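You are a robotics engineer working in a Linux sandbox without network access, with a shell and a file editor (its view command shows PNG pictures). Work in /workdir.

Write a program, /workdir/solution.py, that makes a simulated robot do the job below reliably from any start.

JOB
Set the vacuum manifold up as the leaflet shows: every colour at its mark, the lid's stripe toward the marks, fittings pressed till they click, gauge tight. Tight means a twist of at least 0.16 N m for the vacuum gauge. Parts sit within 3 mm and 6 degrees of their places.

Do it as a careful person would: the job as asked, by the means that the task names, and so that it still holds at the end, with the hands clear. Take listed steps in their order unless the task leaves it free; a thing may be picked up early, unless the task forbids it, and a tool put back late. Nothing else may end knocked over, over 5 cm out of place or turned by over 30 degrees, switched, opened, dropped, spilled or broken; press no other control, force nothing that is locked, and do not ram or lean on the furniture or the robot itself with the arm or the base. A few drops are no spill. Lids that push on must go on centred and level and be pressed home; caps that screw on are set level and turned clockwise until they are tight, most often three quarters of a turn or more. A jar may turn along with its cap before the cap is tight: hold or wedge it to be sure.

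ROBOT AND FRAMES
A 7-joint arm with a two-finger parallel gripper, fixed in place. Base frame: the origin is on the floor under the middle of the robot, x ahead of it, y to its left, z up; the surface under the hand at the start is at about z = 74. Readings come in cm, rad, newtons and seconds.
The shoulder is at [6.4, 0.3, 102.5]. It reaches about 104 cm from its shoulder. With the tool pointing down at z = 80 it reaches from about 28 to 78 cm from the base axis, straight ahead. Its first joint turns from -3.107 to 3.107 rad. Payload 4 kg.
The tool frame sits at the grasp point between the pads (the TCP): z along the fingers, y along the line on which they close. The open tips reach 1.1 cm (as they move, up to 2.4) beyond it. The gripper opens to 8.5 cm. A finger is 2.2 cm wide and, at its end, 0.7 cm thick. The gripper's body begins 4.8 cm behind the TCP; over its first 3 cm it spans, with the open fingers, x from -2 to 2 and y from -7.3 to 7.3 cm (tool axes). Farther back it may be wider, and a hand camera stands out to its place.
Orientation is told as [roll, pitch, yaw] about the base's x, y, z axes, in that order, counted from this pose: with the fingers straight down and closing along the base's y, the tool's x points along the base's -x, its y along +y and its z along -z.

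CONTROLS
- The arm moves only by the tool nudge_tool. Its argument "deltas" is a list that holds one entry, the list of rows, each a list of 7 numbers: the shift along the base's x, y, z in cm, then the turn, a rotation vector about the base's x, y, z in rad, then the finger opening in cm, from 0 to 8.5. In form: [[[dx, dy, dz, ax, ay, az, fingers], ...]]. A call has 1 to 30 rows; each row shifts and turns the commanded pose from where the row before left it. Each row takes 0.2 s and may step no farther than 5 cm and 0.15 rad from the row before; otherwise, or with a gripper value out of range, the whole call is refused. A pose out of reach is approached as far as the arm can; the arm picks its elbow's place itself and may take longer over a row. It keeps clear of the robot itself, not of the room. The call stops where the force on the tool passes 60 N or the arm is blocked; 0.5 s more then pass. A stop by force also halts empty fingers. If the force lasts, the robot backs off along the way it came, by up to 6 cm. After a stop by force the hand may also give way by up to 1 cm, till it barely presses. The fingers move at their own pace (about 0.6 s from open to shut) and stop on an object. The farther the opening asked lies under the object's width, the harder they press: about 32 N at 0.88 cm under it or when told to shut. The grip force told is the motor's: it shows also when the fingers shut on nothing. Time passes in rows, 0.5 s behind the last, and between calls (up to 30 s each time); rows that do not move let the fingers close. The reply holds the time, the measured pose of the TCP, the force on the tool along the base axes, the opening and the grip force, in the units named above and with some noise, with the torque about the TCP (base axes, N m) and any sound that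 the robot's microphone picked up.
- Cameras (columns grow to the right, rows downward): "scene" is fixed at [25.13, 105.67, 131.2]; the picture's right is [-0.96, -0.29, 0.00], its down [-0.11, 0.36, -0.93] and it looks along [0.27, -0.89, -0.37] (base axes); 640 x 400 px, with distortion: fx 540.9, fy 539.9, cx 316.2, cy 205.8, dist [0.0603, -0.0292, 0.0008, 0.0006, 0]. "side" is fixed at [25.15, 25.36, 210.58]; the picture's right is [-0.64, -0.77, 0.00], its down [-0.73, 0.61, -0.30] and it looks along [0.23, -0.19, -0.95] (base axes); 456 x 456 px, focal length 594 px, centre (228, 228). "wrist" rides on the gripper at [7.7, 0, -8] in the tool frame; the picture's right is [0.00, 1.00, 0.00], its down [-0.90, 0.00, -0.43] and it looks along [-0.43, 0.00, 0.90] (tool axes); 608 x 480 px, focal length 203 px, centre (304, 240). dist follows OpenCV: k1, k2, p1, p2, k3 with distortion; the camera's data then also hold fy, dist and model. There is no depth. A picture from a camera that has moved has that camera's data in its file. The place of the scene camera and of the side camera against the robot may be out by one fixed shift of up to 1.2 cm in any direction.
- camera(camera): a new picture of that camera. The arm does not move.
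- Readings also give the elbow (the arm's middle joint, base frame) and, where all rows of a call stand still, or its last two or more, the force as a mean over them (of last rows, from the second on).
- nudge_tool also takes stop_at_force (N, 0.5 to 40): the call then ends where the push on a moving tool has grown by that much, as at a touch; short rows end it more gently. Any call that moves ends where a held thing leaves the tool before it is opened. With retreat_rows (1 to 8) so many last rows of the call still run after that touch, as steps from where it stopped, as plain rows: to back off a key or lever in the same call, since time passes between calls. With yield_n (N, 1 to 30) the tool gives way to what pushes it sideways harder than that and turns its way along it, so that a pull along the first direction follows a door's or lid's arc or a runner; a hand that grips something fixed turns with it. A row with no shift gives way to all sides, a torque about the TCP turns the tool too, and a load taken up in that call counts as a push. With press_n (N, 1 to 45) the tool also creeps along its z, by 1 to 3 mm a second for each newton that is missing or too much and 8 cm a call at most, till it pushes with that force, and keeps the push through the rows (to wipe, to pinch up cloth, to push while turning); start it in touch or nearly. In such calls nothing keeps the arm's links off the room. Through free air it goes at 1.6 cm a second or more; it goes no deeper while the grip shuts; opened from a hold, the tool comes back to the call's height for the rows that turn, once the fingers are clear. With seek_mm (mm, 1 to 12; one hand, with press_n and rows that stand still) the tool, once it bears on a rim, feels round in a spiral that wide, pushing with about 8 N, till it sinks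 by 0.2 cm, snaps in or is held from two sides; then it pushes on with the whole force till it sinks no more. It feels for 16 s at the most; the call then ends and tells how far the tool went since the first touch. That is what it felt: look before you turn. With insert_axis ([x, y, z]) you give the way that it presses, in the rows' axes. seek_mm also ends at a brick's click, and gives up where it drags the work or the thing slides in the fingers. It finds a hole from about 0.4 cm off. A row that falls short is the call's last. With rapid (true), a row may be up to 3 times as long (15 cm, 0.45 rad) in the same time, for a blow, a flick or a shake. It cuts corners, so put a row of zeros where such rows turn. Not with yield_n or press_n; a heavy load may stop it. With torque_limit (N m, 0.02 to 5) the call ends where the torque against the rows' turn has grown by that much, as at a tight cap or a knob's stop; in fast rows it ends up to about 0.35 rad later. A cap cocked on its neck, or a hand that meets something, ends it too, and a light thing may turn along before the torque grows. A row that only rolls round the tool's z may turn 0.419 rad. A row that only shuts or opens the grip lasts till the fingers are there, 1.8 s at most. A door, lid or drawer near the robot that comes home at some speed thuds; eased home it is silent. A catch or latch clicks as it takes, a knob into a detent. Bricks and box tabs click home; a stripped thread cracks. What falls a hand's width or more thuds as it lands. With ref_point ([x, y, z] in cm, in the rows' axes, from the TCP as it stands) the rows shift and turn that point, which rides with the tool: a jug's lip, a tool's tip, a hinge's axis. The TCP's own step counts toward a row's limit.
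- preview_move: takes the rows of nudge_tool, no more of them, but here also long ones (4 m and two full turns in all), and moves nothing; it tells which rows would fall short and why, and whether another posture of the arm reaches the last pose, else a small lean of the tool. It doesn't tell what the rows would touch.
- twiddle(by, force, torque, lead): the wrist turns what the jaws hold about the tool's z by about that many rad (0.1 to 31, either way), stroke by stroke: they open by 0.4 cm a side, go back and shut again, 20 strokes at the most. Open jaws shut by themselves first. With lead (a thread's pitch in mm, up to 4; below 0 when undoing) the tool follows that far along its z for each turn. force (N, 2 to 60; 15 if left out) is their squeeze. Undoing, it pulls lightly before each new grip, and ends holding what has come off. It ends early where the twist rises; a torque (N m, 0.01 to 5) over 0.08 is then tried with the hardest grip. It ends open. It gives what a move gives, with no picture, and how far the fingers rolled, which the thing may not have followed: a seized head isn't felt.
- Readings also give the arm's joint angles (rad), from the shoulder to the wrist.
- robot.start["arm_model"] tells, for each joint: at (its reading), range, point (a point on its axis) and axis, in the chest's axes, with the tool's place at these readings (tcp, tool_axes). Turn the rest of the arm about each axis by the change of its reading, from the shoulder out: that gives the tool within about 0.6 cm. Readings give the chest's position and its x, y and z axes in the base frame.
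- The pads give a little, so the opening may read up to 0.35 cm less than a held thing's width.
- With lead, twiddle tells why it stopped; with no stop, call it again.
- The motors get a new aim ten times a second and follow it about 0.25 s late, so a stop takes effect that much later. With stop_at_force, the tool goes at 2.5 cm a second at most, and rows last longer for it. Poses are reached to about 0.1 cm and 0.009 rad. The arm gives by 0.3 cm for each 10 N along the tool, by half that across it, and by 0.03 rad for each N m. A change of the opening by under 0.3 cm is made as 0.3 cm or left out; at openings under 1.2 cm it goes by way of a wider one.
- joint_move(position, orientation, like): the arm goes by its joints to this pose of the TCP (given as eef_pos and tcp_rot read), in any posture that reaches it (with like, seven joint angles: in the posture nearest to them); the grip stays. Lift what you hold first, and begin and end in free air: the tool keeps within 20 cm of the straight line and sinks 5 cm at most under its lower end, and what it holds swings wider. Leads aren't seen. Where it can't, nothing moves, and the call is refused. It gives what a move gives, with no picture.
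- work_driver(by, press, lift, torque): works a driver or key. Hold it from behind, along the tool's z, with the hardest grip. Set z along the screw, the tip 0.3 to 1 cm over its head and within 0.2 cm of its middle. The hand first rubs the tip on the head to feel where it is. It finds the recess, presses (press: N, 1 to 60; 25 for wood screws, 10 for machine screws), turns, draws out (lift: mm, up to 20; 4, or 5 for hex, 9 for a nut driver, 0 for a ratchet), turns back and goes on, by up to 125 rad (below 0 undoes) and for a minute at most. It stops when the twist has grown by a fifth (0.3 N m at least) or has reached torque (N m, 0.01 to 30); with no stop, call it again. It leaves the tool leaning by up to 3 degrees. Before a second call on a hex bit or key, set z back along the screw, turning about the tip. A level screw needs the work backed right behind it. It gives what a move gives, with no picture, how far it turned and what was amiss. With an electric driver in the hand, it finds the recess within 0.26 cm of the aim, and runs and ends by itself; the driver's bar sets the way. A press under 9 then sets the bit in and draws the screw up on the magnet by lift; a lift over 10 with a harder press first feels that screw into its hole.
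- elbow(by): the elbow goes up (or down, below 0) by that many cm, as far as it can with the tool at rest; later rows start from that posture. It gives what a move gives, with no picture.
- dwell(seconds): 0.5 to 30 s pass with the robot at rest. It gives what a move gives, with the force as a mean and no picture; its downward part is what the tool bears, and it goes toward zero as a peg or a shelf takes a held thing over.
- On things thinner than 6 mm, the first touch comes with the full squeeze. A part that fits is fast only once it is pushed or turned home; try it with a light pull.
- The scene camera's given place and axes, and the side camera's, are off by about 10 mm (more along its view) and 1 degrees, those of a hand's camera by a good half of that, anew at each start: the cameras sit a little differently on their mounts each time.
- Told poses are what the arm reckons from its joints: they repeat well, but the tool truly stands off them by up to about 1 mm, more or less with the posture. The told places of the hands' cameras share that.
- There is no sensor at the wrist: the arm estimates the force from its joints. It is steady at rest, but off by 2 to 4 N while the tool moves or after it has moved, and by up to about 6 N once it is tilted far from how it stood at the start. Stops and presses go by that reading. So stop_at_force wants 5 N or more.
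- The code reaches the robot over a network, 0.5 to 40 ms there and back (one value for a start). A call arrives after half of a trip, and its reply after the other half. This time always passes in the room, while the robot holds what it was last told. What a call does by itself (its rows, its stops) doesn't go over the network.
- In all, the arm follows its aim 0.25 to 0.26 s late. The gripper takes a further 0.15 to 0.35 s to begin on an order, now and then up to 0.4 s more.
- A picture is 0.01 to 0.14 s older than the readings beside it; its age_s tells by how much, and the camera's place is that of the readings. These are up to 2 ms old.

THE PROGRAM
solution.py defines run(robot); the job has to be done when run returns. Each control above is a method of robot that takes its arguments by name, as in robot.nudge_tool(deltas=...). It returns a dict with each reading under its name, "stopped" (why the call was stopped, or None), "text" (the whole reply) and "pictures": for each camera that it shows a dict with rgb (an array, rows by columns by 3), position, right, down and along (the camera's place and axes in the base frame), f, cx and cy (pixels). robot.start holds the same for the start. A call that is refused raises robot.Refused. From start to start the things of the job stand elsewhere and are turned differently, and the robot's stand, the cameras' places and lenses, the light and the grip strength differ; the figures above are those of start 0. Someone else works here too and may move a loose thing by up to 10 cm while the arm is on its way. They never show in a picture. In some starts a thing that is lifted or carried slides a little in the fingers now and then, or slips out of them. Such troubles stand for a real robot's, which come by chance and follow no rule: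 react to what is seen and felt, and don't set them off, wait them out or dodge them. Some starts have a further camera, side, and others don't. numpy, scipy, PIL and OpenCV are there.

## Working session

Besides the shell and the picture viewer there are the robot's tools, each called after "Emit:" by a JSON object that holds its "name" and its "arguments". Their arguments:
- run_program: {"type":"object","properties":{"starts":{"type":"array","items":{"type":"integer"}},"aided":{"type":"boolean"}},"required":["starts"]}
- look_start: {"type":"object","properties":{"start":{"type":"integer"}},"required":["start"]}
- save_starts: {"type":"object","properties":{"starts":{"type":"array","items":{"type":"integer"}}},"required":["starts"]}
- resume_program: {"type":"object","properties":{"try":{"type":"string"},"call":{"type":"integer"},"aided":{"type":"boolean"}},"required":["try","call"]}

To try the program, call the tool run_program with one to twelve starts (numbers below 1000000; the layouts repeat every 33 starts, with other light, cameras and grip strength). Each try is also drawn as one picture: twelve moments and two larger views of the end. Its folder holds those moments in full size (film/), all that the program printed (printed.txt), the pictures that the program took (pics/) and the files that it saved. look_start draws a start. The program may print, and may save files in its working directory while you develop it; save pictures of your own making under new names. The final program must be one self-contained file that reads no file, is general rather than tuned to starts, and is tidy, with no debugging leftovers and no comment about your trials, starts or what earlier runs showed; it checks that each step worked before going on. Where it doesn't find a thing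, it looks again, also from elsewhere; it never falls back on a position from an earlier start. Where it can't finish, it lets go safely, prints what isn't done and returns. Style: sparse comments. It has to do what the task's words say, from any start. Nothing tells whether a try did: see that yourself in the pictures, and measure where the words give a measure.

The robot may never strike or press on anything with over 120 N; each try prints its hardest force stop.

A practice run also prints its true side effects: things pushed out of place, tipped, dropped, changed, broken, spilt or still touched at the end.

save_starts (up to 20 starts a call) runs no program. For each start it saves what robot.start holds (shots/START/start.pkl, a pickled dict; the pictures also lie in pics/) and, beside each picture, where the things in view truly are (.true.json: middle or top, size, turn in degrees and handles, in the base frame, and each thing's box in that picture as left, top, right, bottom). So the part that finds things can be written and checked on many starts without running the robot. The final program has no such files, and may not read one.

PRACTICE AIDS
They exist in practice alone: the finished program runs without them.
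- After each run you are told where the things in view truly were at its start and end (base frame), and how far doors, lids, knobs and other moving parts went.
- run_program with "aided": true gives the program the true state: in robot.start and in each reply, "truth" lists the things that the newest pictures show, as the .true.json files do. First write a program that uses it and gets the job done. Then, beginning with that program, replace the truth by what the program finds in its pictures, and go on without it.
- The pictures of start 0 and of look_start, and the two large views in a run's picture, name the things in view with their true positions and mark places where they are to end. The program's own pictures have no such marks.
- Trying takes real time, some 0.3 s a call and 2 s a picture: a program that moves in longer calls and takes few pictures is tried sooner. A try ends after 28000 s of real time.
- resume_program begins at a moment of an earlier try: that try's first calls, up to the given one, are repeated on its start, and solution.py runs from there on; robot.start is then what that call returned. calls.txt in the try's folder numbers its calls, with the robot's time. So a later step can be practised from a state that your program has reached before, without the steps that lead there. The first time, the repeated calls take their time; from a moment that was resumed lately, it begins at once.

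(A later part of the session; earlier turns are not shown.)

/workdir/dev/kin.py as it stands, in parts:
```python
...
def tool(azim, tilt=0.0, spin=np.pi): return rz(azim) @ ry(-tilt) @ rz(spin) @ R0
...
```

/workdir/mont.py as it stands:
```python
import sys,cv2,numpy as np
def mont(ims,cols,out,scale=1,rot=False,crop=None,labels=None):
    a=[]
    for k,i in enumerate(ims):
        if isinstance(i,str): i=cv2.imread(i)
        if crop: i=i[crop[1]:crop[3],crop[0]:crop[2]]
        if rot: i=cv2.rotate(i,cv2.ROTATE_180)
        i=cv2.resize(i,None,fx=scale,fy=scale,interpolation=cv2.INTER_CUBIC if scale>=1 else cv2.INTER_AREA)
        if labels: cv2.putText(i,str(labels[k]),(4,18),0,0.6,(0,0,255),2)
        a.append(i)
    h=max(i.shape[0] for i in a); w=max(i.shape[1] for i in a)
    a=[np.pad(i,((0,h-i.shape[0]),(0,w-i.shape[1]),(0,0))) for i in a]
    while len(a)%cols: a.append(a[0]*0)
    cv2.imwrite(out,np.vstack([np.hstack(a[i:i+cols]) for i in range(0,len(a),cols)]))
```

View /workdir/v/a.png

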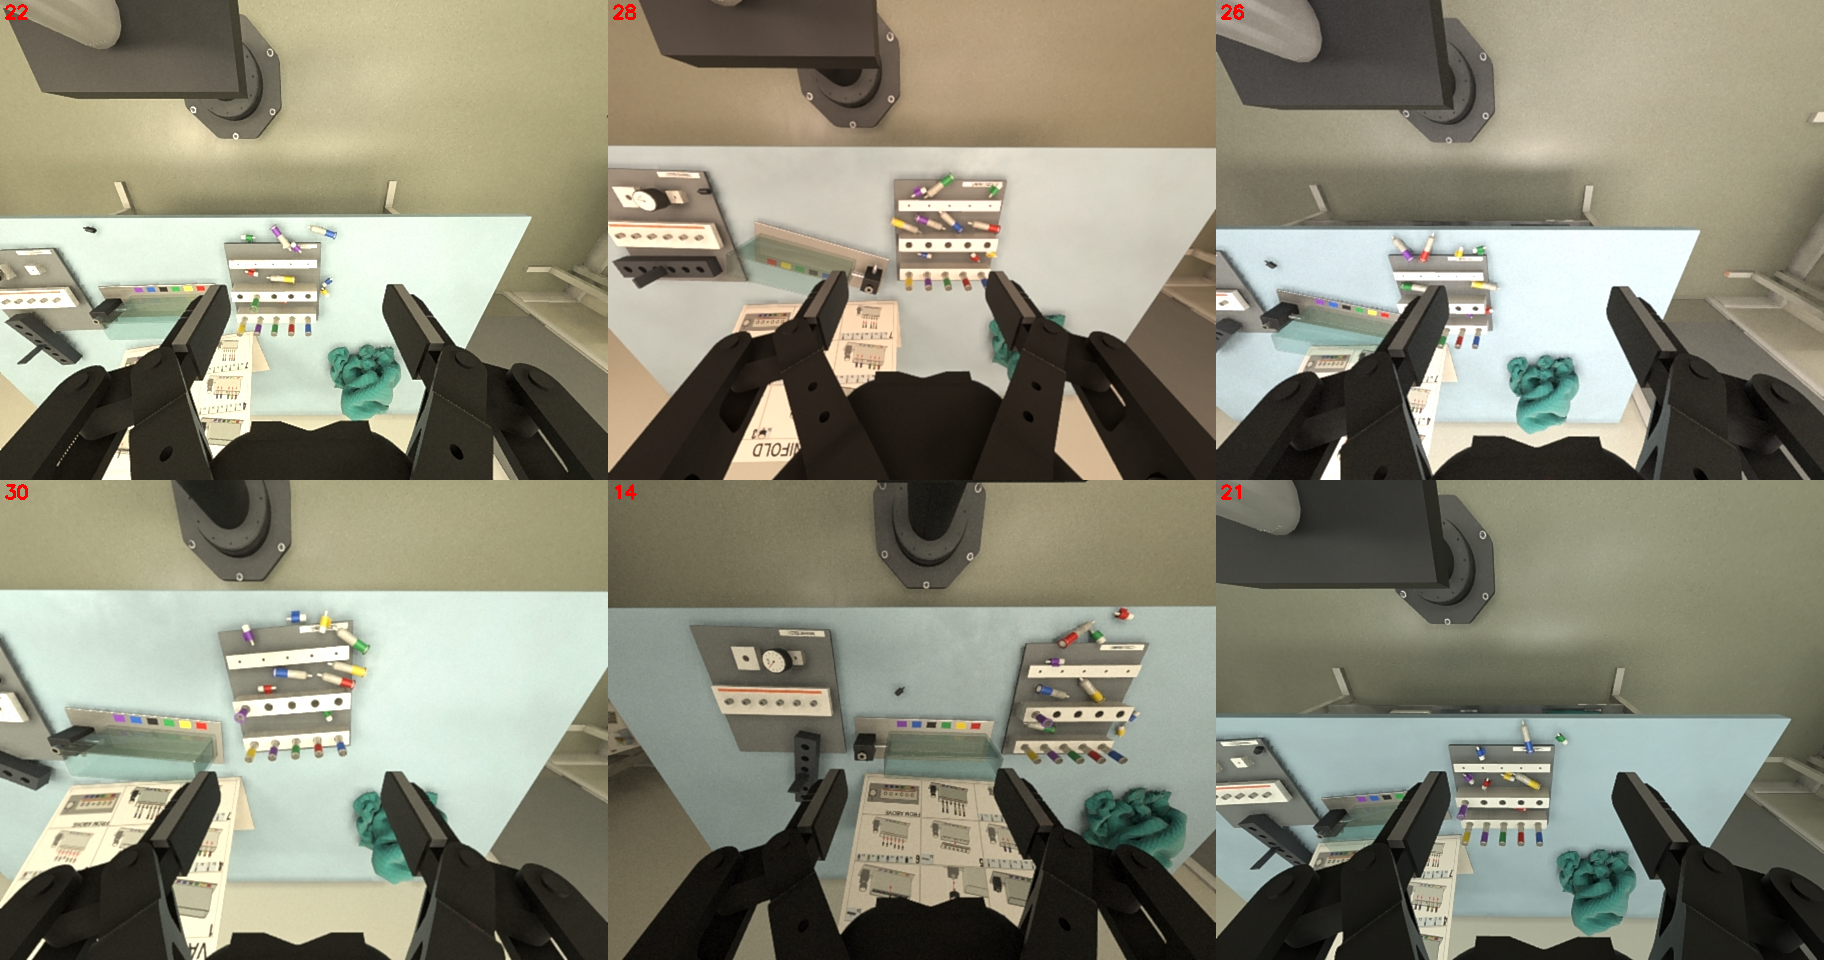

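```bash
mkdir -p /workdir/src && cd /workdir/src && cat > a_head.py <<'E'
"""Sets up the vacuum manifold: gauge, rack, tubes, lid, stopcocks and plug, filter columns."""
import cv2
import numpy as np
from scipy.spatial.transform import Rotation

PI = np.pi
X, Y, Z = np.eye(3)
DOWN = np.diag([-1.0, 1.0, -1.0])
deg = np.radians


def unit(v):
    v = np.asarray(v, float)
    return v / np.linalg.norm(v)


def turn(w):
    return cv2.Rodrigues(np.asarray(w, float))[0]


def rotvec(R):
    return Rotation.from_matrix(R).as_rotvec()


def wrap(a):
    return (a + PI) % (2 * PI) - PI


def heading(v):
    return np.arctan2(v[1], v[0])


def level(angle):
    return np.array([np.cos(angle), np.sin(angle), 0.0])


def between(a, b):
    return np.arccos(np.clip(unit(a) @ unit(b), -1, 1))


def align(a, b):
    """The shortest rotation that takes direction a to direction b."""
    c = np.cross(a, b)
    n = np.linalg.norm(c)
    return turn(c / n * between(a, b)) if n > 1e-9 else np.eye(3)


class Pose:
    def __init__(self, p=(0, 0, 0), R=np.eye(3)):
        self.p, self.R = np.array(p, float), np.array(R, float)

    def __call__(self, points):
        return np.asarray(points, float) @ self.R.T + self.p

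    def __mul__(self, other):
        return Pose(self(other.p), self.R @ other.R)

    def __add__(self, shift):
        return Pose(self.p + shift, self.R)

    def inv(self):
        return Pose(-self.p @ self.R, self.R.T)

    def moved(self, twist):
        """Shifted by twist[:3] and turned about its origin by twist[3:], both in the outer axes."""
        return Pose(self.p + twist[:3], turn(twist[3:]) @ self.R)

    def toward(self, other, t):
        return self.moved(t * np.r_[other.p - self.p, rotvec(other.R @ self.R.T)])

    @property
    def yaw(self):
        return heading(self.R[:, 0])


def flat(p, yaw=0.0):
    return Pose(p, turn(Z * yaw))


E
cat > c_vision.py <<'E'
# ---------------------------------------------------------------- pictures and model fitting

TABLE_RGB = np.array([0.62, 0.68, 0.66], np.float32)
HUES = {"red": (5, 13), "orange": (24, 11), "yellow": (51, 15), "green": (128, 24), "blue": (217, 17), "purple": (274, 24)}
MOUNT = Pose((7.7, 0, -8), Rotation.from_matrix([[0, -0.9029, -0.4299], [1, 0, 0], [0, -0.4299, 0.9029]]).as_matrix())


def ramp(x, lo, hi):
    return np.clip((x - lo) / (hi - lo), 0, 1)


class Lens:
    """What is learnt about the wrist camera: where it sits on the tool, and the table's colour in it."""

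    def __init__(self):
        self.mount, self.table, self.gain = MOUNT, None, 1.0

    def learn_colour(self, view):
        x, y = np.meshgrid(np.arange(45.0, 85), np.arange(-50.0, 60))
        uv, depth = view.project(np.c_[x.ravel(), y.ravel(), np.full(x.size, TABLE)])
        c = look_up(view.raw, uv[(depth > 0) & view.open_at(uv)])
        c = c[c.mean(1) > 0.4 * np.percentile(c.mean(1), 90)]
        c = c[c[:, 2] / c[:, 0] > np.median(c[:, 2] / c[:, 0])]
        chroma = c / c[:, 1:2]
        centre = np.median(chroma, 0)
        for _ in range(5):
            centre = np.median(chroma[np.abs(chroma - centre).max(1) < 0.04], 0)
        self.table = centre.astype(np.float32)

    def balance(self, raw):
        rgb = raw * (TABLE_RGB / TABLE_RGB[1] / self.table)
        c = cv2.resize(rgb, None, fx=0.25, fy=0.25, interpolation=cv2.INTER_AREA).reshape(-1, 3)
        c = c[c[:, 1] > 0.3]
        table = np.abs(c / c[:, 1:2] - TABLE_RGB / TABLE_RGB[1]).max(1) < 0.03
        if table.sum() > 300:
            self.gain = float(TABLE_RGB[1] / np.median(c[table, 1]))
        return rgb * self.gain


def look_up(image, uv):
    uv = np.asarray(uv, np.float32)
    n = uv.size // 2
    grid = np.resize(uv.reshape(-1, 2), (n // 1024 + 1, 1024, 2)) if n else np.zeros((1, 1024, 2), np.float32)
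    out = cv2.remap(image, grid, None, cv2.INTER_LINEAR, borderMode=cv2.BORDER_REPLICATE)
    return out.reshape(-1, *image.shape[2:])[:n].reshape(uv.shape[:-1] + image.shape[2:])


class View:
    def __init__(self, picture, opening, lens):
        told = Pose(picture["position"], Rotation.from_matrix(np.c_[picture["right"], picture["down"], picture["along"]]).as_matrix())
        self.tool, self.lens, self.opening = told * MOUNT.inv(), lens, opening
        self.raw = np.asarray(picture["rgb"], np.float32) / 255
        self.f, self.centre = picture["f"], np.array([picture["cx"], picture["cy"]]) - 0.5
        self.maps, self.blockers = {}, []
        self.draw_gripper()
        if lens.table is None:
            lens.learn_colour(self)
        self.rgb = cv2.GaussianBlur(lens.balance(self.raw), (0, 0), 0.6)
        self.hsv = cv2.cvtColor(self.rgb, cv2.COLOR_RGB2HSV)

    @property
    def eye(self):
        return self.tool * self.lens.mount

    def project(self, points, eye=None):
        eye = eye or self.eye
        q = (np.asarray(points, float) - eye.p) @ eye.R
        return q[..., :2] / np.maximum(q[..., 2:], 0.2) * self.f + self.centre, q[..., 2]

    def rays(self, uv):
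        uv = np.asarray(uv, float)
        return np.concatenate([(uv - self.centre) / self.f, np.ones(uv.shape[:-1] + (1,))], -1) @ self.eye.R.T

    def on_plane(self, uv, z):
        ray, o = self.rays(uv), self.eye.p
        return o + ray * (z - o[2]) / np.minimum(ray[..., 2:], -0.02)

    def draw_gripper(self):
        mask = np.ones(self.raw.shape[:2], np.uint8)
        for solid in finger_solids(self.opening):
            uv = self.project(self.tool(solid))[0]
            cv2.fillConvexPoly(mask, cv2.convexHull(np.clip(uv, -3000, 3000).astype(np.int32)), 0)
        mask = cv2.erode(mask, np.ones((5, 5), np.uint8))
        mask[:3], mask[-3:], mask[:, :3], mask[:, -3:] = 0, 0, 0, 0
        self.free = mask.astype(np.float32)

    def open_at(self, uv):
        return look_up(self.free, uv) > 0.5

    def sees(self, points, blockers=()):
        uv, depth = self.project(points)
        ok = (depth > 1) & self.open_at(uv)
        for box in blockers:
            ok &= ~box.hides(points, self.eye.p)
        return ok

    def share(self, kind):
        """How well each pixel matches a kind of surface, from 0 to 1."""
        if kind not in self.maps:
            h, s, v = cv2.split(self.hsv)
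            if kind in HUES:
                hue, width = HUES[kind]
                off = np.abs((h - hue + 180) % 360 - 180)
                floor = 0.33 if kind in ("yellow", "orange") else 0.24
                m = ramp(off, width + 5, width - 3) * ramp(s, floor, floor + 0.2) * ramp(v, 0.08, 0.16)
            elif kind == "pale":
                r, g, b = cv2.split(self.rgb)
                m = ramp((r - b) / (g + 0.05), 0.0, 0.07) * ramp(v, 0.3, 0.55) * ramp(s, 0.42, 0.3)
            elif kind == "dark":
                m = ramp(v, 0.34, 0.22) * ramp(s * v, 0.14, 0.08)
            else:
                m = np.ones_like(v)
            self.maps[kind] = m.astype(np.float32)
        return self.maps[kind]


class Box:
    def __init__(self, pose, lo, hi, name=""):
        self.pose, self.name = pose * Pose((np.array(lo) + hi) / 2), name
        self.half = np.abs(np.array(hi, float) - lo) / 2

    def distance(self, points):
        d = np.abs((points - self.pose.p) @ self.pose.R) - self.half
        return np.linalg.norm(np.maximum(d, 0), axis=-1) + np.minimum(d.max(-1), 0)

    def hides(self, points, eye):
        o = (eye - self.pose.p) @ self.pose.R
        d = (points - eye) @ self.pose.R + 1e-9
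        a, b = (-self.half - o) / d, (self.half - o) / d
        near, far = np.minimum(a, b).max(-1), np.maximum(a, b).min(-1)
        return (near < far) & (near < 0.985) & (far > 0)


class Shape:
    """A convex piece of a model: a solid, or a patch on one that shows from the side its normal points to."""

    def __init__(self, points, kind, normal=None, on=None, weight=1.0):
        self.points, self.kind, self.normal, self.on, self.weight = np.array(points, float), kind, normal, on, weight
        self.centre = self.points.mean(0)


def ring(radius, z, x=0.0, y=0.0, n=20):
    a = np.arange(n) * 2 * PI / n
    radius *= 1 + (PI / n) ** 2 / 3
    return np.c_[x + radius * np.cos(a), y + radius * np.sin(a), np.full(n, z)]


def corners(lo, hi):
    return np.unique([[x, y, z] for x in (lo[0], hi[0]) for y in (lo[1], hi[1]) for z in (lo[2], hi[2])], axis=0)


def drum(kind, z0, z1, r0, r1=None, x=0.0, **more):
    return Shape(np.r_[ring(r0, z0, x), ring(r1 or r0, z1, x)], kind, **more)


def outline(model, pose, view, spacing=2.0, blockers=()):
    """Points on the visible edges of a model, with their picture normals and the shape each belongs to."""
    eye = view.eye
    local = pose.inv()(eye.p)
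    drawn = []
    for k, shape in enumerate(model):
        if shape.normal is not None and unit(local - shape.centre) @ shape.normal < 0.12:
            continue
        uv, depth = view.project(pose(shape.points), eye)
        if depth.min() < 1:
            continue
        order = cv2.convexHull(uv.astype(np.float32), returnPoints=False).ravel()
        if len(order) < 3:
            continue
        a = uv[order]
        side = np.roll(a, -1, 0) - a
        length = np.linalg.norm(side, axis=1) + 1e-9
        normal = np.c_[side[:, 1], -side[:, 0]] / length[:, None]
        base = shape if shape.on is None else model[shape.on]
        far = np.linalg.norm(base.centre - local) - (shape.on is not None) * 1e-3 * (k + 1)
        drawn.append((far, k, order, a, normal, length, depth[order]))
    out = []
    for far, k, order, a, normal, length, depth in drawn:
        shape = model[k]
        if shape.weight == 0:
            continue
        ends = np.cumsum(length)
        n = int(np.clip(ends[-1] / spacing, 8, 140))
        s = (np.arange(n) + 0.5) * ends[-1] / n
        i = np.searchsorted(ends, s)
        j = (i + 1) % len(a)
        t = 1 - (ends[i] - s) / length[i]
        uv = a[i] + (a[j] - a[i]) * t[:, None]
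        t = (t * depth[i] / (t * depth[i] + (1 - t) * depth[j]))[:, None]
        points = shape.points[order[i]] * (1 - t) + shape.points[order[j]] * t
        keep = np.ones(n, bool)
        for far2, k2, _, a2, normal2, _, _ in drawn:
            if k2 != k and (far2 < far or model[k2].kind == shape.kind):
                if model[k2].on == k or shape.on == k2:
                    continue
                reach = ((uv + 0.5 * normal[i]) @ normal2.T - (a2 * normal2).sum(1)).max(1)
                keep &= reach > (1.0 if far2 < far else 0.0)
        keep &= view.sees(pose(points), blockers)
        out.append((points[keep], uv[keep], normal[i][keep], np.full(keep.sum(), k)))
    if not out:
        return np.zeros((0, 3)), np.zeros((0, 2)), np.zeros((0, 2)), np.zeros(0, int)
    return tuple(np.concatenate(column) for column in zip(*out))


def find_edges(model, view, uv, normal, owner, reach):
    """For each outline point, the offset along its normal to the best edge, and that edge's strength."""
    steps = np.arange(-reach - 2, reach + 2.01, 0.5)
    line = uv[:, None] + steps[None, :, None] * normal[:, None]
    rgb = look_up(view.rgb, line)
    slope = rgb[:, 2:] - rgb[:, :-2]
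    size = np.linalg.norm(slope, axis=2) / (0.25 + (rgb[:, 2:] + rgb[:, :-2]).mean(2) / 2)
    size = size[:, 3:-3]
    rise = (rgb[:, 8:] - rgb[:, :-8]).mean(2)
    match = np.ones_like(size)
    kinds = np.array([shape.kind for shape in model])[owner]
    for kind in set(kinds):
        rows = kinds == kind
        if kind in ("darker", "lighter"):
            match[rows] = rise[rows] * (1 if kind == "darker" else -1) > 0
        elif kind != "any":
            share = look_up(view.share(kind), line[rows])
            inner, outer = share[:, :-8], share[:, 8:]
            match[rows] = inner * (1 - outer * (1.0 if kind in HUES else 0.6))
            if kind == "dark":
                match[rows] *= rise[rows] > 0
    steps = steps[4:-4]
    peak = np.zeros(size.shape, bool)
    peak[:, 1:-1] = (size[:, 1:-1] >= size[:, :-2]) & (size[:, 1:-1] > size[:, 2:])
    strength = np.tanh(size / 0.12) * match * peak
    best = np.argmax((strength + 0.1 * size * (strength > 0.2)) * np.exp(-0.5 * (steps / reach) ** 2), 1).clip(1, len(steps) - 2)
    rows = np.arange(len(uv))
    a, b, c = size[rows, best - 1], size[rows, best], size[rows, best + 1]
    return steps[best] + 0.5 * np.clip(0.5 * (a - c) / np.minimum(a - 2 * b + c, -1e-6), -1, 1), strength[rows, best]


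class Fit:
    """A model's pose, the share of its outline that lies on picture edges, and how much outline was seen."""

    def __init__(self, pose, score, count, spread=None):
        self.pose, self.score, self.count, self.spread = pose, score, count, spread


def fit(model, place, sigma, views, reaches=(4, 3, 2, 1.5), blockers=(), start=None, spacing=2.0):
    """Fits the parameters x of place(x) -> Pose, each held near 0 by its sigma, to the edges in the views."""
    sigma = np.array(sigma, float)
    x = np.zeros(len(sigma)) if start is None else np.array(start, float)
    weights = np.array([shape.weight for shape in model])
    for reach in reaches:
        pose = place(x)
        shifted = [place(x + d * 1e-4) for d in np.eye(len(x))]
        J, offset, strength, weight = [], [], [], []
        for view in views:
            points, uv, normal, owner = outline(model, pose, view, spacing, blockers)
            if not len(uv):
                continue
            o, s = find_edges(model, view, uv, normal, owner, reach)
            eye = view.eye
            base = view.project(pose(points), eye)[0]
            J.append(np.stack([((view.project(q(points), eye)[0] - base) * normal).sum(1) * 1e4 for q in shifted], 1))
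            offset.append(o), strength.append(s), weight.append(weights[owner])
        if not J:
            return Fit(pose, 0.0, 0)
        J, offset, strength, weight = (np.concatenate(c) for c in (J, offset, strength, weight))
        step = np.zeros(len(x))
        for scale in (reach, reach / 2, reach / 3):
            w = weight * strength / (1 + ((offset - J @ step) / scale) ** 2) ** 2 * 0.5
            H = J.T @ (J * w[:, None]) + np.diag(sigma ** -2)
            step = np.linalg.solve(H, J.T @ (w * offset) - x / sigma ** 2)
        x = x + step
    near = np.exp(-0.5 * ((offset - J @ step) / 0.8) ** 2)
    result = Fit(place(x), float((weight * strength * near).sum() / weight.sum()), len(offset), np.sqrt(np.diag(np.linalg.inv(H))))
    result.x = x
    return result


def fit_free(model, pose, views, shift=(1, 1, 1), tilt=0.1, spin=0.3, **more):
    return fit(model, pose.moved, [*shift, tilt, tilt, spin], views, **more)


E
cat > b_const.py <<'E'
TABLE = 74.0


def finger_tip(opening):
    return np.sqrt(5.749 ** 2 - (opening / 2 - 0.57) ** 2) - 3.3


def finger_solids(opening):
    """Convex pieces that cover the fingers and the palm, in the tool frame."""
    w, tip = opening / 2, finger_tip(opening)
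    half = [corners((-1.1, w, tip - 3.75), (1.1, w + 0.7, tip)),
            np.r_[corners((-0.8, w + 0.7, tip - 3.75), (0.8, w + 1.4, tip - 1.8)), corners((-0.8, w + 0.7, tip - 0.5), (0.8, w + 0.7, tip - 0.5))],
            np.r_[corners((-1.4, w + 0.2, tip - 4.9), (1.4, w + 1.6, tip - 3.6)), corners((-1.4, w + 2.0, tip - 5.7), (1.4, w + 3.1, tip - 4.5))],
            np.r_[corners((-1.95, w + 0.1, tip - 5.0), (1.95, w + 1.4, tip - 3.85)), corners((-1.95, 0.7, -8.3), (1.95, 1.9, -7.2))],
            np.r_[corners((-1.2, w + 1.9, tip - 5.7), (1.2, w + 3.2, tip - 4.5)), corners((-1.2, 3.0, -9.0), (1.2, w / 2 + 4.7, -7.5))]]
    return half + [solid * (1, -1, 1) for solid in half] + [corners((-3, -3.2, -9), (3.0, 3.2, -7.4))]


E
cat > /workdir/dev/lib.py <<'E'
import sys,glob,pickle,os
sys.path.insert(0,'/workdir')
_ns={}
for _f in sorted(glob.glob('/workdir/src/[a-y]_*.py')):
    exec(compile(open(_f).read(),_f,'exec'),globals())
from mont import mont
np.set_printoptions(precision=3,suppress=True,linewidth=200)
def draw(view,items,centre=None,half=40,zoom=5,blockers=()):
    im=np.clip(view.rgb*255,0,255).astype(np.uint8)[:,:,::-1]
    if centre is None: c=view.centre; 
    else: c=view.project(centre)[0]
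    hx,hy=(half,half) if np.isscalar(half) else half
    M=np.array([[zoom,0,zoom*(hx-c[0])],[0,zoom,zoom*(hy-c[1])]],float)
    im=cv2.warpAffine(im,M,(int(2*hx*zoom),int(2*hy*zoom)),flags=cv2.INTER_CUBIC)
    for model,pose in items:
        P,uv,n,o=outline(model,pose,view,1.5,blockers)
        for u in uv@M[:,:2].T+M[:,2]: cv2.circle(im,(int(round(u[0])),int(round(u[1]))),1 if zoom>2 else 0,(255,0,255),-1)
    return im
E
cd /workdir; cat > dev/cal1.py <<'E'
from lib import *
from scipy.optimize import least_squares
L=pickle.load(open('/workdir/runs/005_start1/log.pkl','rb'))
lens=Lens(); lens.mount=MOUNT*Pose([-0.63,0.18,-0.54],turn([0.002,0.001,0.007]))
V=[View(l,8.53,lens) for l in L]; print(lens.table)
cols=['red','yellow','green','dark','blue','purple']
def marks(a=1.0,b=0.8,pitch=3.3): return [Shape(corners(((k-2.5)*pitch-a,-b,0),((k-2.5)*pitch+a,b,0)),c,normal=Z) for k,c in enumerate(cols)]
pose=flat([64.42,-7.0,74.85],deg(-93.4))
for mode in (0,1):
  if mode==1:
    for v,l in zip(V,L): v.tool=Pose(l['tcp'],l['R'])
  for it in range(3):
    obs=[]
    m=marks()
    for v in V[:12]:
        f=fit_free(m,pose,[v],tilt=0.002,shift=(1,1,0.1),reaches=(6,4,3,2))
        P,uv,n,o=outline(m,f.pose,v); off,s=find_edges(m,v,uv,n,o,2.5)
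        k=s>0.5; obs.append((v,P[k],uv[k]+n[k]*off[k,None],n[k],o[k]))
    def res(x):
        lens2=lens.mount*Pose(x[:3],turn(x[3:6])); ps=pose.moved(np.r_[x[6:9],0,0,x[9]]); out=[]
        for v,P,uv,n,o in obs:
            c=np.c_[(o-2.5)*3.3,0*o,0*o]
            Q=c*(1+x[12])+(P-c)*[1+x[10],1+x[11],1]
            out.append(((v.project(ps(Q),v.tool*lens2)[0]-uv)*n).sum(1))
        return np.concatenate(out)
    r=least_squares(res,np.zeros(13),loss='soft_l1',f_scale=0.5); x=r.x
    lens.mount=lens.mount*Pose(x[:3],turn(x[3:6])); pose=pose.moved(np.r_[x[6:9],0,0,x[9]])
  d=MOUNT.inv()*lens.mount
  print(mode,'mount',lens.mount.p,rotvec(d.R),'pose',pose.p,np.degrees(pose.yaw),x[10:]*[1,.8,3.3]+[1,.8,3.3],'mad',np.median(np.abs(r.fun)))
  for v in V[:12]:
    f=fit_free(marks(1+x[10],.8*(1+x[11]),3.3*(1+x[12])),pose,[v],tilt=0.0001,spin=0.1,shift=(1,1,1),reaches=(3,2,2)); print('  ',f.pose.p-pose.p,'%.2f %.2f %d'%(np.degrees(f.pose.yaw-pose.yaw),f.score,f.count))
  if mode==0: pickle.dump((lens.mount.p,lens.mount.R),open('/workdir/dev/mount1.pkl','wb'))
E
cd dev; python3 cal1.py
```

```text
[0.921 1.    0.981]
0 mount [ 7.81  -0.71  -8.307] [-0.002  0.008 -0.004] pose [64.415 -7.027 74.82 ] -92.77355262056922 [1.043 0.74  3.29 ] mad 0.2082771467885639
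   [-0.016 -0.026 -0.096] -0.03 0.79 192
   [-0.018 -0.012 -0.033] -0.04 0.85 199
   [-0.031 -0.014 -0.043] -0.02 0.84 193
   [ 0.009 -0.007 -0.053] -0.12 0.80 220
   [ 0.002  0.011 -0.034] -0.03 0.83 213
   [ 0.    -0.006 -0.03 ] -0.03 0.84 222
   [-0.007  0.022 -0.002] 0.02 0.81 237
   [ 0.023  0.031 -0.012] 0.02 0.78 228
   [ 0.03   0.036 -0.019] 0.04 0.82 180
   [-0.    -0.023  0.009] -0.01 0.77 281
   [-0.154 -0.084 -0.022] -0.20 0.00 262
   [0. 0. 0.] 0.00 0.00 190
1 mount [ 7.746 -0.673 -8.244] [ 0.     0.007 -0.006] pose [64.335 -6.973 74.8  ] -92.66953217293343 [1.039 0.737 3.279] mad 0.21175735639910243
   [-0.016 -0.032 -0.051] -0.01 0.79 192
   [-0.01  -0.001 -0.037] -0.00 0.86 199
   [-0.027 -0.01  -0.03 ] -0.05 0.84 193
   [ 0.023 -0.001 -0.009] -0.15 0.80 220
   [ 0.     0.008 -0.017] 0.02 0.83 213
   [-0.008 -0.003 -0.031] -0.05 0.84 221
   [ 0.008  0.011 -0.013] -0.04 0.81 237
   [ 0.048  0.05  -0.035] -0.08 0.78 228
   [ 0.027  0.015 -0.027] 0.03 0.81 180
   [-0.003 -0.019  0.007] 0.03 0.77 281
   [-0.133 -0.068 -0.053] -0.19 0.00 262
   [0. 0. 0.] 0.00 0.00 191
```

```bash
cd /workdir/dev; cat >> lib.py <<'E'
from scipy.optimize import least_squares
def hull_dist(view,pts,uv):
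    a=view.project(pts)[0]; o=cv2.convexHull(a.astype(np.float32),returnPoints=False).ravel(); a=a[o]
    s=np.roll(a,-1,0)-a; n=np.c_[s[:,1],-s[:,0]]/(np.linalg.norm(s,axis=1)[:,None]+1e-9)
    return (uv@n.T-(a*n).sum(1)).max(1)
def measure(fn,par,inst,sig=(1,1,1,.1,.1,.3),reaches=(5,3,2,2),blockers=(),psig=0.3,quiet=False):
    """inst: list of [pose, views, extra kwargs]"""
    names=list(par); p=np.array([par[k] for k in names],float); p0=p.copy(); sig=np.array(sig,float)
    poses=[i[0] for i in inst]
    for reach in reaches:
        obs=[]
        for j,i in enumerate(inst):
            m=fn(**dict(zip(names,p)),**(i[2] if len(i)>2 else {}))
            for v in i[1]:
                P,uv,n,o=outline(m,poses[j],v,1.5,blockers)
                if not len(uv): continue
                off,s=find_edges(m,v,uv,n,o,reach); k=s>0.4
                obs.append((j,v,(uv+n*off[:,None])[k],o[k]))
        def res(x):
            out=[(x[:len(p)]-p0)/psig]; ms=[fn(**dict(zip(names,x[:len(p)])),**(i[2] if len(i)>2 else {})) for i in inst]
            T=[poses[j].moved(x[len(p)+6*j:len(p)+6*j+6]) for j in range(len(inst))]
            for j in range(len(inst)): out.append(x[len(p)+6*j:len(p)+6*j+6]/sig)
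            for j,v,uv,o in obs:
                for k in set(o): out.append(hull_dist(v,T[j](ms[j][k].points),uv[o==k]))
            return np.concatenate(out)
        r=least_squares(res,np.r_[p,np.zeros(6*len(inst))],loss='cauchy',f_scale=reach/4,max_nfev=12,diff_step=None)
        p=r.x[:len(p)]; poses=[poses[j].moved(r.x[len(p)+6*j:len(p)+6*j+6]) for j in range(len(inst))]
    if not quiet:
        print({k:round(float(v),3) for k,v in zip(names,p)},'mad %.2f'%np.median(np.abs(r.fun)))
        for q in poses: print('   ',q.p,'yaw %.1f'%np.degrees(q.yaw),'z',q.R[:,2])
    return dict(zip(names,p)),poses
def load(run,mount=None):
    L=pickle.load(open(glob.glob(f'/workdir/runs/{run}*/log.pkl')[0],'rb'))
    lens=Lens()
    if mount: lens.mount=Pose(*pickle.load(open(mount,'rb')))
    return L,[View(l,l['opening'],lens) for l in L if 'right' in l and l['rgb'].shape[1]==608]
E
cat > g1.py <<'E'
from lib import *
L,V=load('005','mount1.pkl')
def lid(pitch=3.3,rh=.22,rp=.55,zp=0.8,sx=9.6,s0=1.9,s1=2.4,lx=11.2,ly=2.9):
    m=[Shape(corners((-lx,-ly,0),(lx,ly,0)),'pale',normal=Z),Shape(corners((-sx,-s0,0),(sx,-s1,0)),'orange',normal=Z,on=0)]
    for k in range(6):
        m+=[Shape(ring(rh,zp,(k-2.5)*pitch),'darker',normal=Z,on=0),Shape(ring(rp,zp,(k-2.5)*pitch),'any',normal=Z,on=0)]
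    return m
p,q=measure(lid,dict(pitch=3.3,rh=.22,rp=.55,zp=0.8,sx=9.6,s0=1.9,s1=2.4,lx=11.2,ly=2.9),[[flat([64,-41.2,77.0],deg(-88)),[V[i] for i in (17,18,29,28)]]],sig=(1,1,1,.001,.001,.1))
ims=[draw(V[i],[(lid(**p),q[0])],q[0].p,(190,110),2) for i in (17,18)]
def rack(lx=10.55,ly=2.25,h=3.0,pitch=3.3,rh=.85,tx=.3,ty=1.1,th=7.9):
    m=[Shape(corners((-lx,-ly,0),(lx,ly,h)),'dark'),Shape(corners((-tx,-ty,h),(tx,ty,th)),'darker',on=0)]
    return m+[Shape(ring(rh,h,(k-2.5)*pitch),'darker',normal=Z,on=0) for k in range(6)]
r0=Pose([81.5,-45.6,74.8],turn(Z*deg(-32))@turn(Y*deg(5)))
p,q=measure(rack,dict(lx=10.55,ly=2.25,h=3.0,pitch=3.3,rh=.85,tx=.3,ty=1.1,th=7.9),[[r0,[V[i] for i in (19,20,13,18)]]],reaches=(10,8,5,3,2),psig=.5)
ims+=[draw(V[i],[(rack(**p),q[0])],q[0].p,(190,110),2) for i in (19,20)]
def gauge(r=2.0,z0=1.6,z1=3.6,rd=1.8,rs=.5):
    return [drum('dark',z0,z1,r),Shape(ring(rd,z1),'lighter',normal=Z,on=0),drum('any',0,z0,rs)]
a=V[12].on_plane(np.array([534-315/1.4,380-297/1.4]),79.0); print(a)
p,q=measure(gauge,dict(r=2.0,z0=1.6,z1=3.9,rd=1.8,rs=.5),[[flat([a[0],a[1],75.1]),[V[i] for i in (12,13,14,15,17,18)]]],reaches=(10,8,5,3,2),sig=(1,1,.001,.001,.001,.001))
ims+=[draw(V[i],[(gauge(**p),q[0])],q[0].p+2*Z,(76,44),5) for i in (13,14)]
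v=V[16]; ims+=[draw(v,[([Shape(s,'any') for s in finger_solids(8.53)],v.tool)],v.tool([0,0,-1.5]),(190,110),2)]
v.free[:]=1; ims[-1]=draw(v,[([Shape(s,'any')],v.tool) for s in finger_solids(8.53)],v.tool([0,0,-1.5]),(190,110),2)
def nut(rh=.5,a=1.0,zb=-0.8,b=2.0):
    return [Shape(corners((-b,-b,zb),(b,b,zb)),'dark',normal=Z),Shape(ring(rh,0),'darker',normal=Z,on=0)]
a=V[28].on_plane(np.array([514-295/1.5,340-281/1.5]),80.5); print(a)
p,q=measure(nut,dict(rh=.5,zb=-0.8,b=2.0),[[flat(a,deg(-100)),[V[i] for i in (28,29,31)]]],reaches=(10,8,5,3,2),sig=(1,1,1,.001,.001,.1))
ims+=[draw(V[i],[(nut(**p),q[0])],q[0].p,(76,44),5) for i in (28,)]
mk=[Shape(corners(((k-2.5)*3.3-1.03,-.73,0),((k-2.5)*3.3+1.03,.73,0)),c,normal=Z) for k,c in enumerate(['red','yellow','green','dark','blue','purple'])]
f=fit_free(mk,flat([66.9,-6.3,74.8],deg(-100)),[V[i] for i in (29,30,31)],tilt=.001,reaches=(10,8,5,3,2)); print(f.pose.p,np.degrees(f.pose.yaw),f.score,f.pose.inv()(q[0].p))
mont(ims,2,'../v/a.png')
E
python3 g1.py
```

```text
{'pitch': 3.29, 'rh': 0.22, 'rp': 0.609, 'zp': 0.799, 'sx': 9.883, 's0': 1.917, 's1': 2.468, 'lx': 11.008, 'ly': 2.856} mad 0.34
    [ 64.094 -41.292  76.964] yaw -88.6 z [-0.003  0.002  1.   ]
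{'lx': 10.511, 'ly': 2.246, 'h': 2.458, 'pitch': 3.32, 'rh': 0.811, 'tx': 0.205, 'ty': 1.162, 'th': 7.715} mad 0.34
    [ 81.162 -45.674  74.902] yaw -31.6 z [0.093 0.    0.996]
[ 51.312 -40.587  79.   ]
{'r': 2.031, 'z0': 1.79, 'z1': 3.875, 'rd': 1.837, 'rs': 0.381} mad 0.31
    [ 51.267 -40.539  75.1  ] yaw -0.0 z [-0.     0.001  1.   ]
[ 68.433 -22.935  80.5  ]
{'rh': 0.43, 'zb': -1.188, 'b': 1.933} mad 0.19
    [ 68.565 -22.908  81.099] yaw -100.1 z [-0.002 -0.002  1.   ]
[66.955 -6.363 74.867] -100.16956008486915 0.6998505610655015 [16.002  4.506  6.23 ]
```

View /workdir/v/a.png

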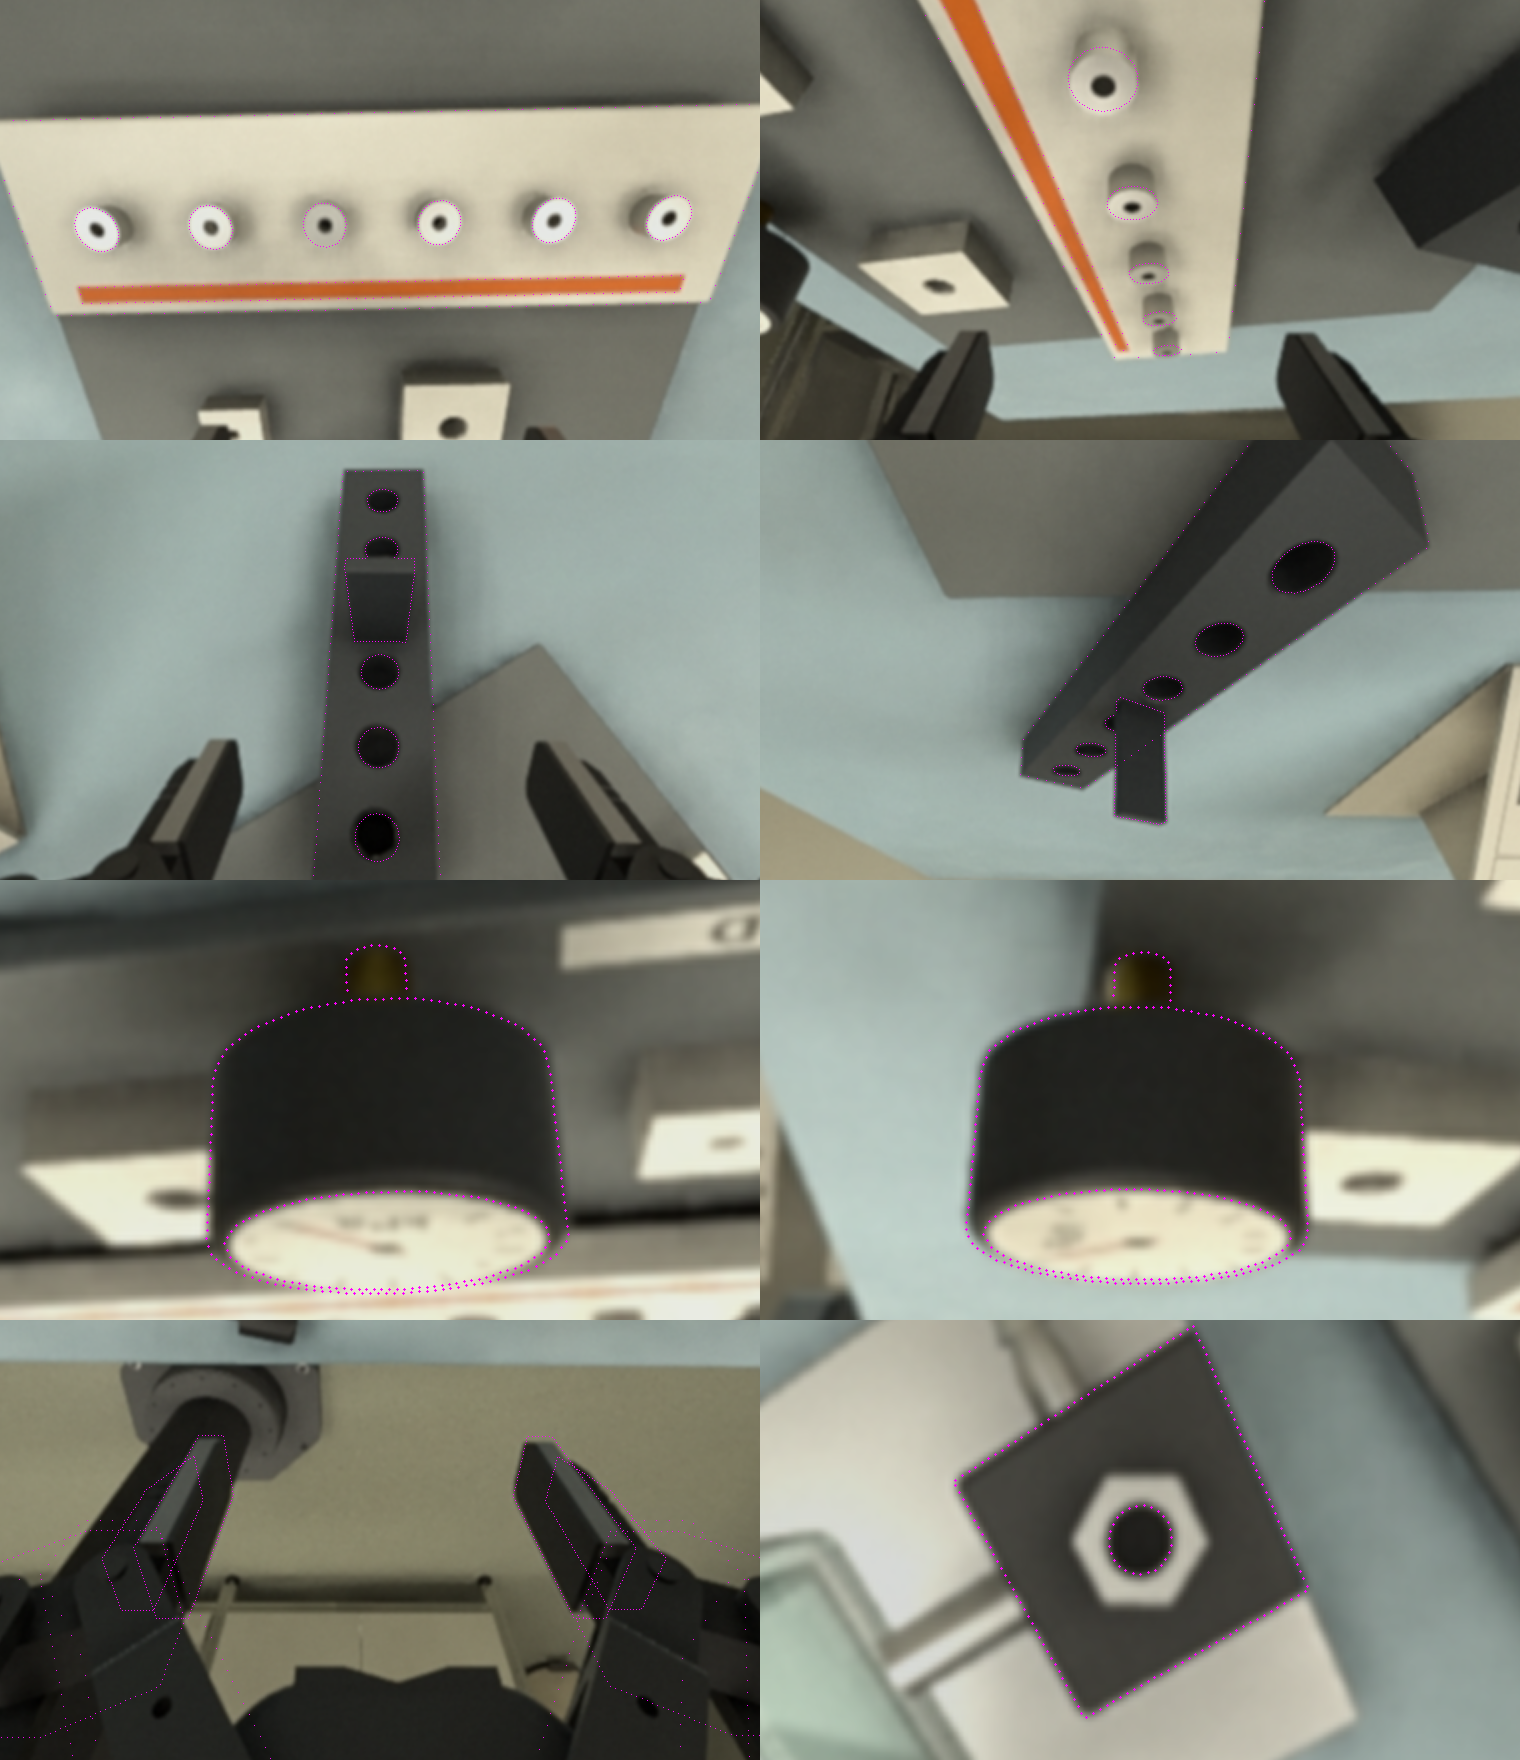

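```bash
cd /workdir/dev; cat > g2.py <<'E'
from lib import *
L,V=load('005','mount1.pkl')
L4,V4=load('004','mount1.pkl')
def lying(c,head,roll=0,pitch=0,mid=1.6):
    R=turn(Z*deg(head))@turn(Y*deg(90-pitch))@turn(Z*deg(roll)); return Pose(np.array(c)-mid*R[:,2],R)
def stop(rt=.2,z1=.8,rb=.6,z2=2.2,rf=.55,z3=3.2,w=1.2,wt=.15,w0=.9,w1=2.1,c='red'):
    return [drum('pale',0,z1,rt),drum(c,z1,z2,rb),drum('pale',z2,z3,rf),Shape(corners((.5,-wt,w0),(w,wt,w1)),c)]
inst=[[flat([55.4,12.1,75.5],PI),[V[i] for i in (21,22,23)],dict(c='red')],
      [lying([58.7,23.9,75.7],200,-80),[V[i] for i in (25,26)],dict(c='yellow')],
      [lying([53.4,24.5,75.7],-77,-80),[V[i] for i in (23,24,25,26)],dict(c='blue')]]
for i in inst[1:]:
    best=max((fit_free(stop(**i[2]),i[0]*Pose(R=turn(Z*deg(r))),i[1],tilt=.3,spin=.3,reaches=(6,4,3,2)) for r in (0,160)),key=lambda f:f.score); i[0]=best.pose
p,q=measure(stop,dict(rt=.2,z1=.8,rb=.6,z2=2.2,rf=.55,z3=3.2,w=1.2,wt=.15,w0=.9,w1=2.1),inst)
print([x.R[:,0] for x in q])
ims=[draw(V[i],[(stop(**p,**inst[k][2]),q[k])],q[k]([0,0,1.6]),38,5) for k,i in ((0,21),(0,22),(1,25),(2,24))]
def col(rt=.2,z1=.8,r1=.35,z2=1.4,rb=.78,z3=4.3,z4=6.55,z5=6.8,rf=.95,z6=7.0,c='red'):
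    return [drum('pale',0,z1,rt),drum('pale',z1,z2,r1,rb),drum('pale',z2,z3,rb),drum(c,z3,z4,rb),drum(c,z5,z6,rf)]
inst=[[lying([47.8,20.9,74.8],-67,0,2,3.5),[V[i] for i in (23,24,25)],dict(c='red')],
      [lying([48.8,13.3,75.2],-41,0,14,3.5),[V[i] for i in (21,22,23,24)],dict(c='green')],
      [lying([60.4,14.2,75.9],-115,0,2,3.5),[V[i] for i in (21,22,25,26)],dict(c='yellow')]]
for i in inst:
    best=max((fit_free(col(**i[2]),i[0].moved(np.r_[0,0,0,0,0,deg(r)])+(i[0].R[:,2]-turn(Z*deg(r))@i[0].R[:,2])*3.5,i[1],tilt=.3,spin=.3,reaches=(8,6,4,3,2)) for r in (-16,-8,0,8,16)),key=lambda f:f.score); i[0]=best.pose
p,q=measure(col,dict(rt=.2,z1=.8,r1=.35,z2=1.4,rb=.78,z3=4.3,z4=6.55,z5=6.8,rf=.95,z6=7.0),inst)
print([x([0,0,3.5]) for x in q])
ims+=[draw(V[i],[(col(**p,**inst[k][2]),q[k])],q[k]([0,0,3.5]),h,190/h) for k,i,h in ((0,24,76),(1,22,120),(1,23,50))]
def tube(r=.8,z1=4.6,z2=7.2,c='red'):
    return [drum('pale',2.6,z1,r),drum(c,z1,z2,r),drum('any',z2,7.6,r)]
inst=[[flat([71.7,y,75.4]),[V[27],V4[8],V4[9]],dict(c=c)] for y,c in ((24.7,'red'),(20.5,'green'),(16.3,'purple'))]
p,q=measure(tube,dict(r=.8,z1=4.8,z2=7.2),inst,sig=(1,1,.001,.001,.001,.001))
ims+=[draw(V[27],[(tube(**p,**inst[k][2]),q[k]) for k in range(3)],q[1]([0,0,5]),76,2.5)]
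def tray(x1=8.3,x2=16.3,z0=2.3,z1=4.4,z2=3.6,r0=.25,r1=.85,r2=.9,w0=1.2,w1=1.6,w2=1.5,l0=10.3,l1=10.3,l2=10.3,pitch=4.2):
    m=[Shape(corners((x-w,-l,z),(x+w,l,z)),'lighter',normal=Z) for x,z,w,l in ((0,z0,w0,l0),(x1,z1,w1,l1),(x2,z2,w2,l2))]
    for k in range(5): m+=[Shape(ring(r0,z0,0,(k-2)*pitch),'darker',normal=Z,on=0),Shape(ring(r1,z1,x1,(k-2)*pitch),'darker',normal=Z,on=1)]
    return m
p,q=measure(tray,dict(x1=8.3,x2=16.3,z0=2.3,z1=4.4,z2=3.6,r0=.25,r1=.85,w0=1.2,w1=1.6,w2=1.5,l0=10.3,l1=10.3,l2=10.3,pitch=4.2),[[flat([55.4,20.5,74]),[V[i] for i in (21,23,25,26,27)]+V4[7:10]]],sig=(1,1,.001,.001,.001,.1),reaches=(8,6,4,3,2,2))
ims+=[draw(v,[(tray(**p),q[0])],q[0]([7,0,3]),150,1.26) for v in (V[21],V[25],V[27],V4[9])]
def plug(rt=.2,z1=.8,rb=.6): return [drum('dark',0,z1,rt),drum('dark',z1,2.4,rb)]
i=max((fit_free(plug(),lying([46.6,-26.8,74.6],h,0,0,1.2),[V[16]],shift=(1,1,.01),tilt=.3,reaches=(6,4,3,2)) for h in range(0,360,30)),key=lambda f:f.score)
p,q=measure(plug,dict(rt=.2,z1=.8,rb=.6),[[i.pose,[V[16],V[28],V[30]]]]); print(q[0]([0,0,1.2]))
ims+=[draw(V[16],[(plug(**p),q[0])],q[0]([0,0,1.2]),38,5)]
def tray2(z0=2.3,z1=2.7,r0=.25,r1=.5,w0=1.2,w1=2,d=6.5):
    return [Shape(corners((-w0,-w0,z0),(w0,w0,z0)),'lighter',normal=Z),Shape(corners((-w1,-d-w1,z1),(w1,-d+w1,z1)),'lighter',normal=Z),Shape(ring(r0,z0),'darker',normal=Z,on=0),Shape(ring(r1,z1,0,-d),'darker',normal=Z,on=1)]
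a=V[12].on_plane(np.array([534-429/1.4,380-403/1.4]),76.3);b=V[12].on_plane(np.array([534-220/1.4,380-415/1.4]),76.7); print(a,b)
p,q=measure(tray2,dict(z0=2.3,z1=2.7,r0=.25,r1=.5,w0=1.2,w1=2,d=a[1]-b[1]),[[flat([a[0],a[1],74]),[V[i] for i in (12,13,14,15,17,18)]]],sig=(1,1,.001,.001,.001,.1),reaches=(8,6,4,3,2,2))
ims+=[draw(V[i],[(tray2(**p),q[0])],q[0]([0,-3,2]),95,2) for i in (12,18)]
mont(ims,5,'../v/a.png')
E
python3 g2.py
```

```text
{'rt': 0.204, 'z1': 0.799, 'rb': 0.615, 'z2': 2.259, 'rf': 0.575, 'z3': 3.21, 'w': 1.158, 'wt': 0.091, 'w0': 0.917, 'w1': 2.267} mad 0.29
    [55.809 12.195 75.478] yaw -172.9 z [-0.017 -0.053  0.998]
    [60.172 24.623 75.65 ] yaw -70.3 z [-0.942 -0.335 -0.01 ]
    [53.002 25.883 75.596] yaw 12.8 z [ 0.222 -0.975  0.002]
[array([-0.992, -0.124, -0.023]), array([ 0.324, -0.904, -0.278]), array([ 0.951,  0.217, -0.22 ])]
{'rt': 0.198, 'z1': 0.79, 'r1': 0.317, 'z2': 1.278, 'rb': 0.731, 'z3': 4.325, 'z4': 6.467, 'z5': 6.795, 'rf': 0.916, 'z6': 6.889} mad 0.36
    [46.666 24.067 74.653] yaw 17.9 z [ 0.35  -0.937  0.018]
    [46.615 15.753 74.413] yaw 26.0 z [ 0.647 -0.726  0.233]
    [61.998 17.189 75.799] yaw -31.6 z [-0.458 -0.889  0.024]
[array([47.891, 20.789, 74.716]), array([48.881, 13.214, 75.229]), array([60.395, 14.079, 75.884])]
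{'r': 0.736, 'z1': 5.078, 'z2': 7.375} mad 0.38
    [71.714 24.777 75.4  ] yaw -0.0 z [-0.    -0.025  1.   ]
    [71.71  20.531 75.4  ] yaw -0.0 z [-0.    -0.009  1.   ]
    [71.727 16.313 75.4  ] yaw 0.0 z [-0.002 -0.     1.   ]
{'x1': 7.947, 'x2': 16.072, 'z0': 2.212, 'z1': 4.348, 'z2': 3.8, 'r0': 0.204, 'r1': 0.769, 'w0': 1.138, 'w1': 1.519, 'w2': 1.558, 'l0': 10.536, 'l1': 10.552, 'l2': 10.581, 'pitch': 4.18} mad 0.40
    [55.797 20.433 74.012] yaw -0.2 z [0.001 0.004 1.   ]
{'rt': 0.17, 'z1': 0.843, 'rb': 0.565} mad 0.18
    [ 46.954 -25.595  74.644] yaw 75.4 z [-0.253 -0.962 -0.098]
[ 46.65  -26.75   74.526]
[ 55.338 -35.607  76.3  ] [ 55.794 -44.528  76.7  ]
{'z0': 2.29, 'z1': 2.48, 'r0': 0.281, 'r1': 0.512, 'w0': 1.234, 'w1': 2.032, 'd': 8.934} mad 0.39
    [ 55.485 -35.588  73.998] yaw 2.8 z [-0.008  0.002  1.   ]
```

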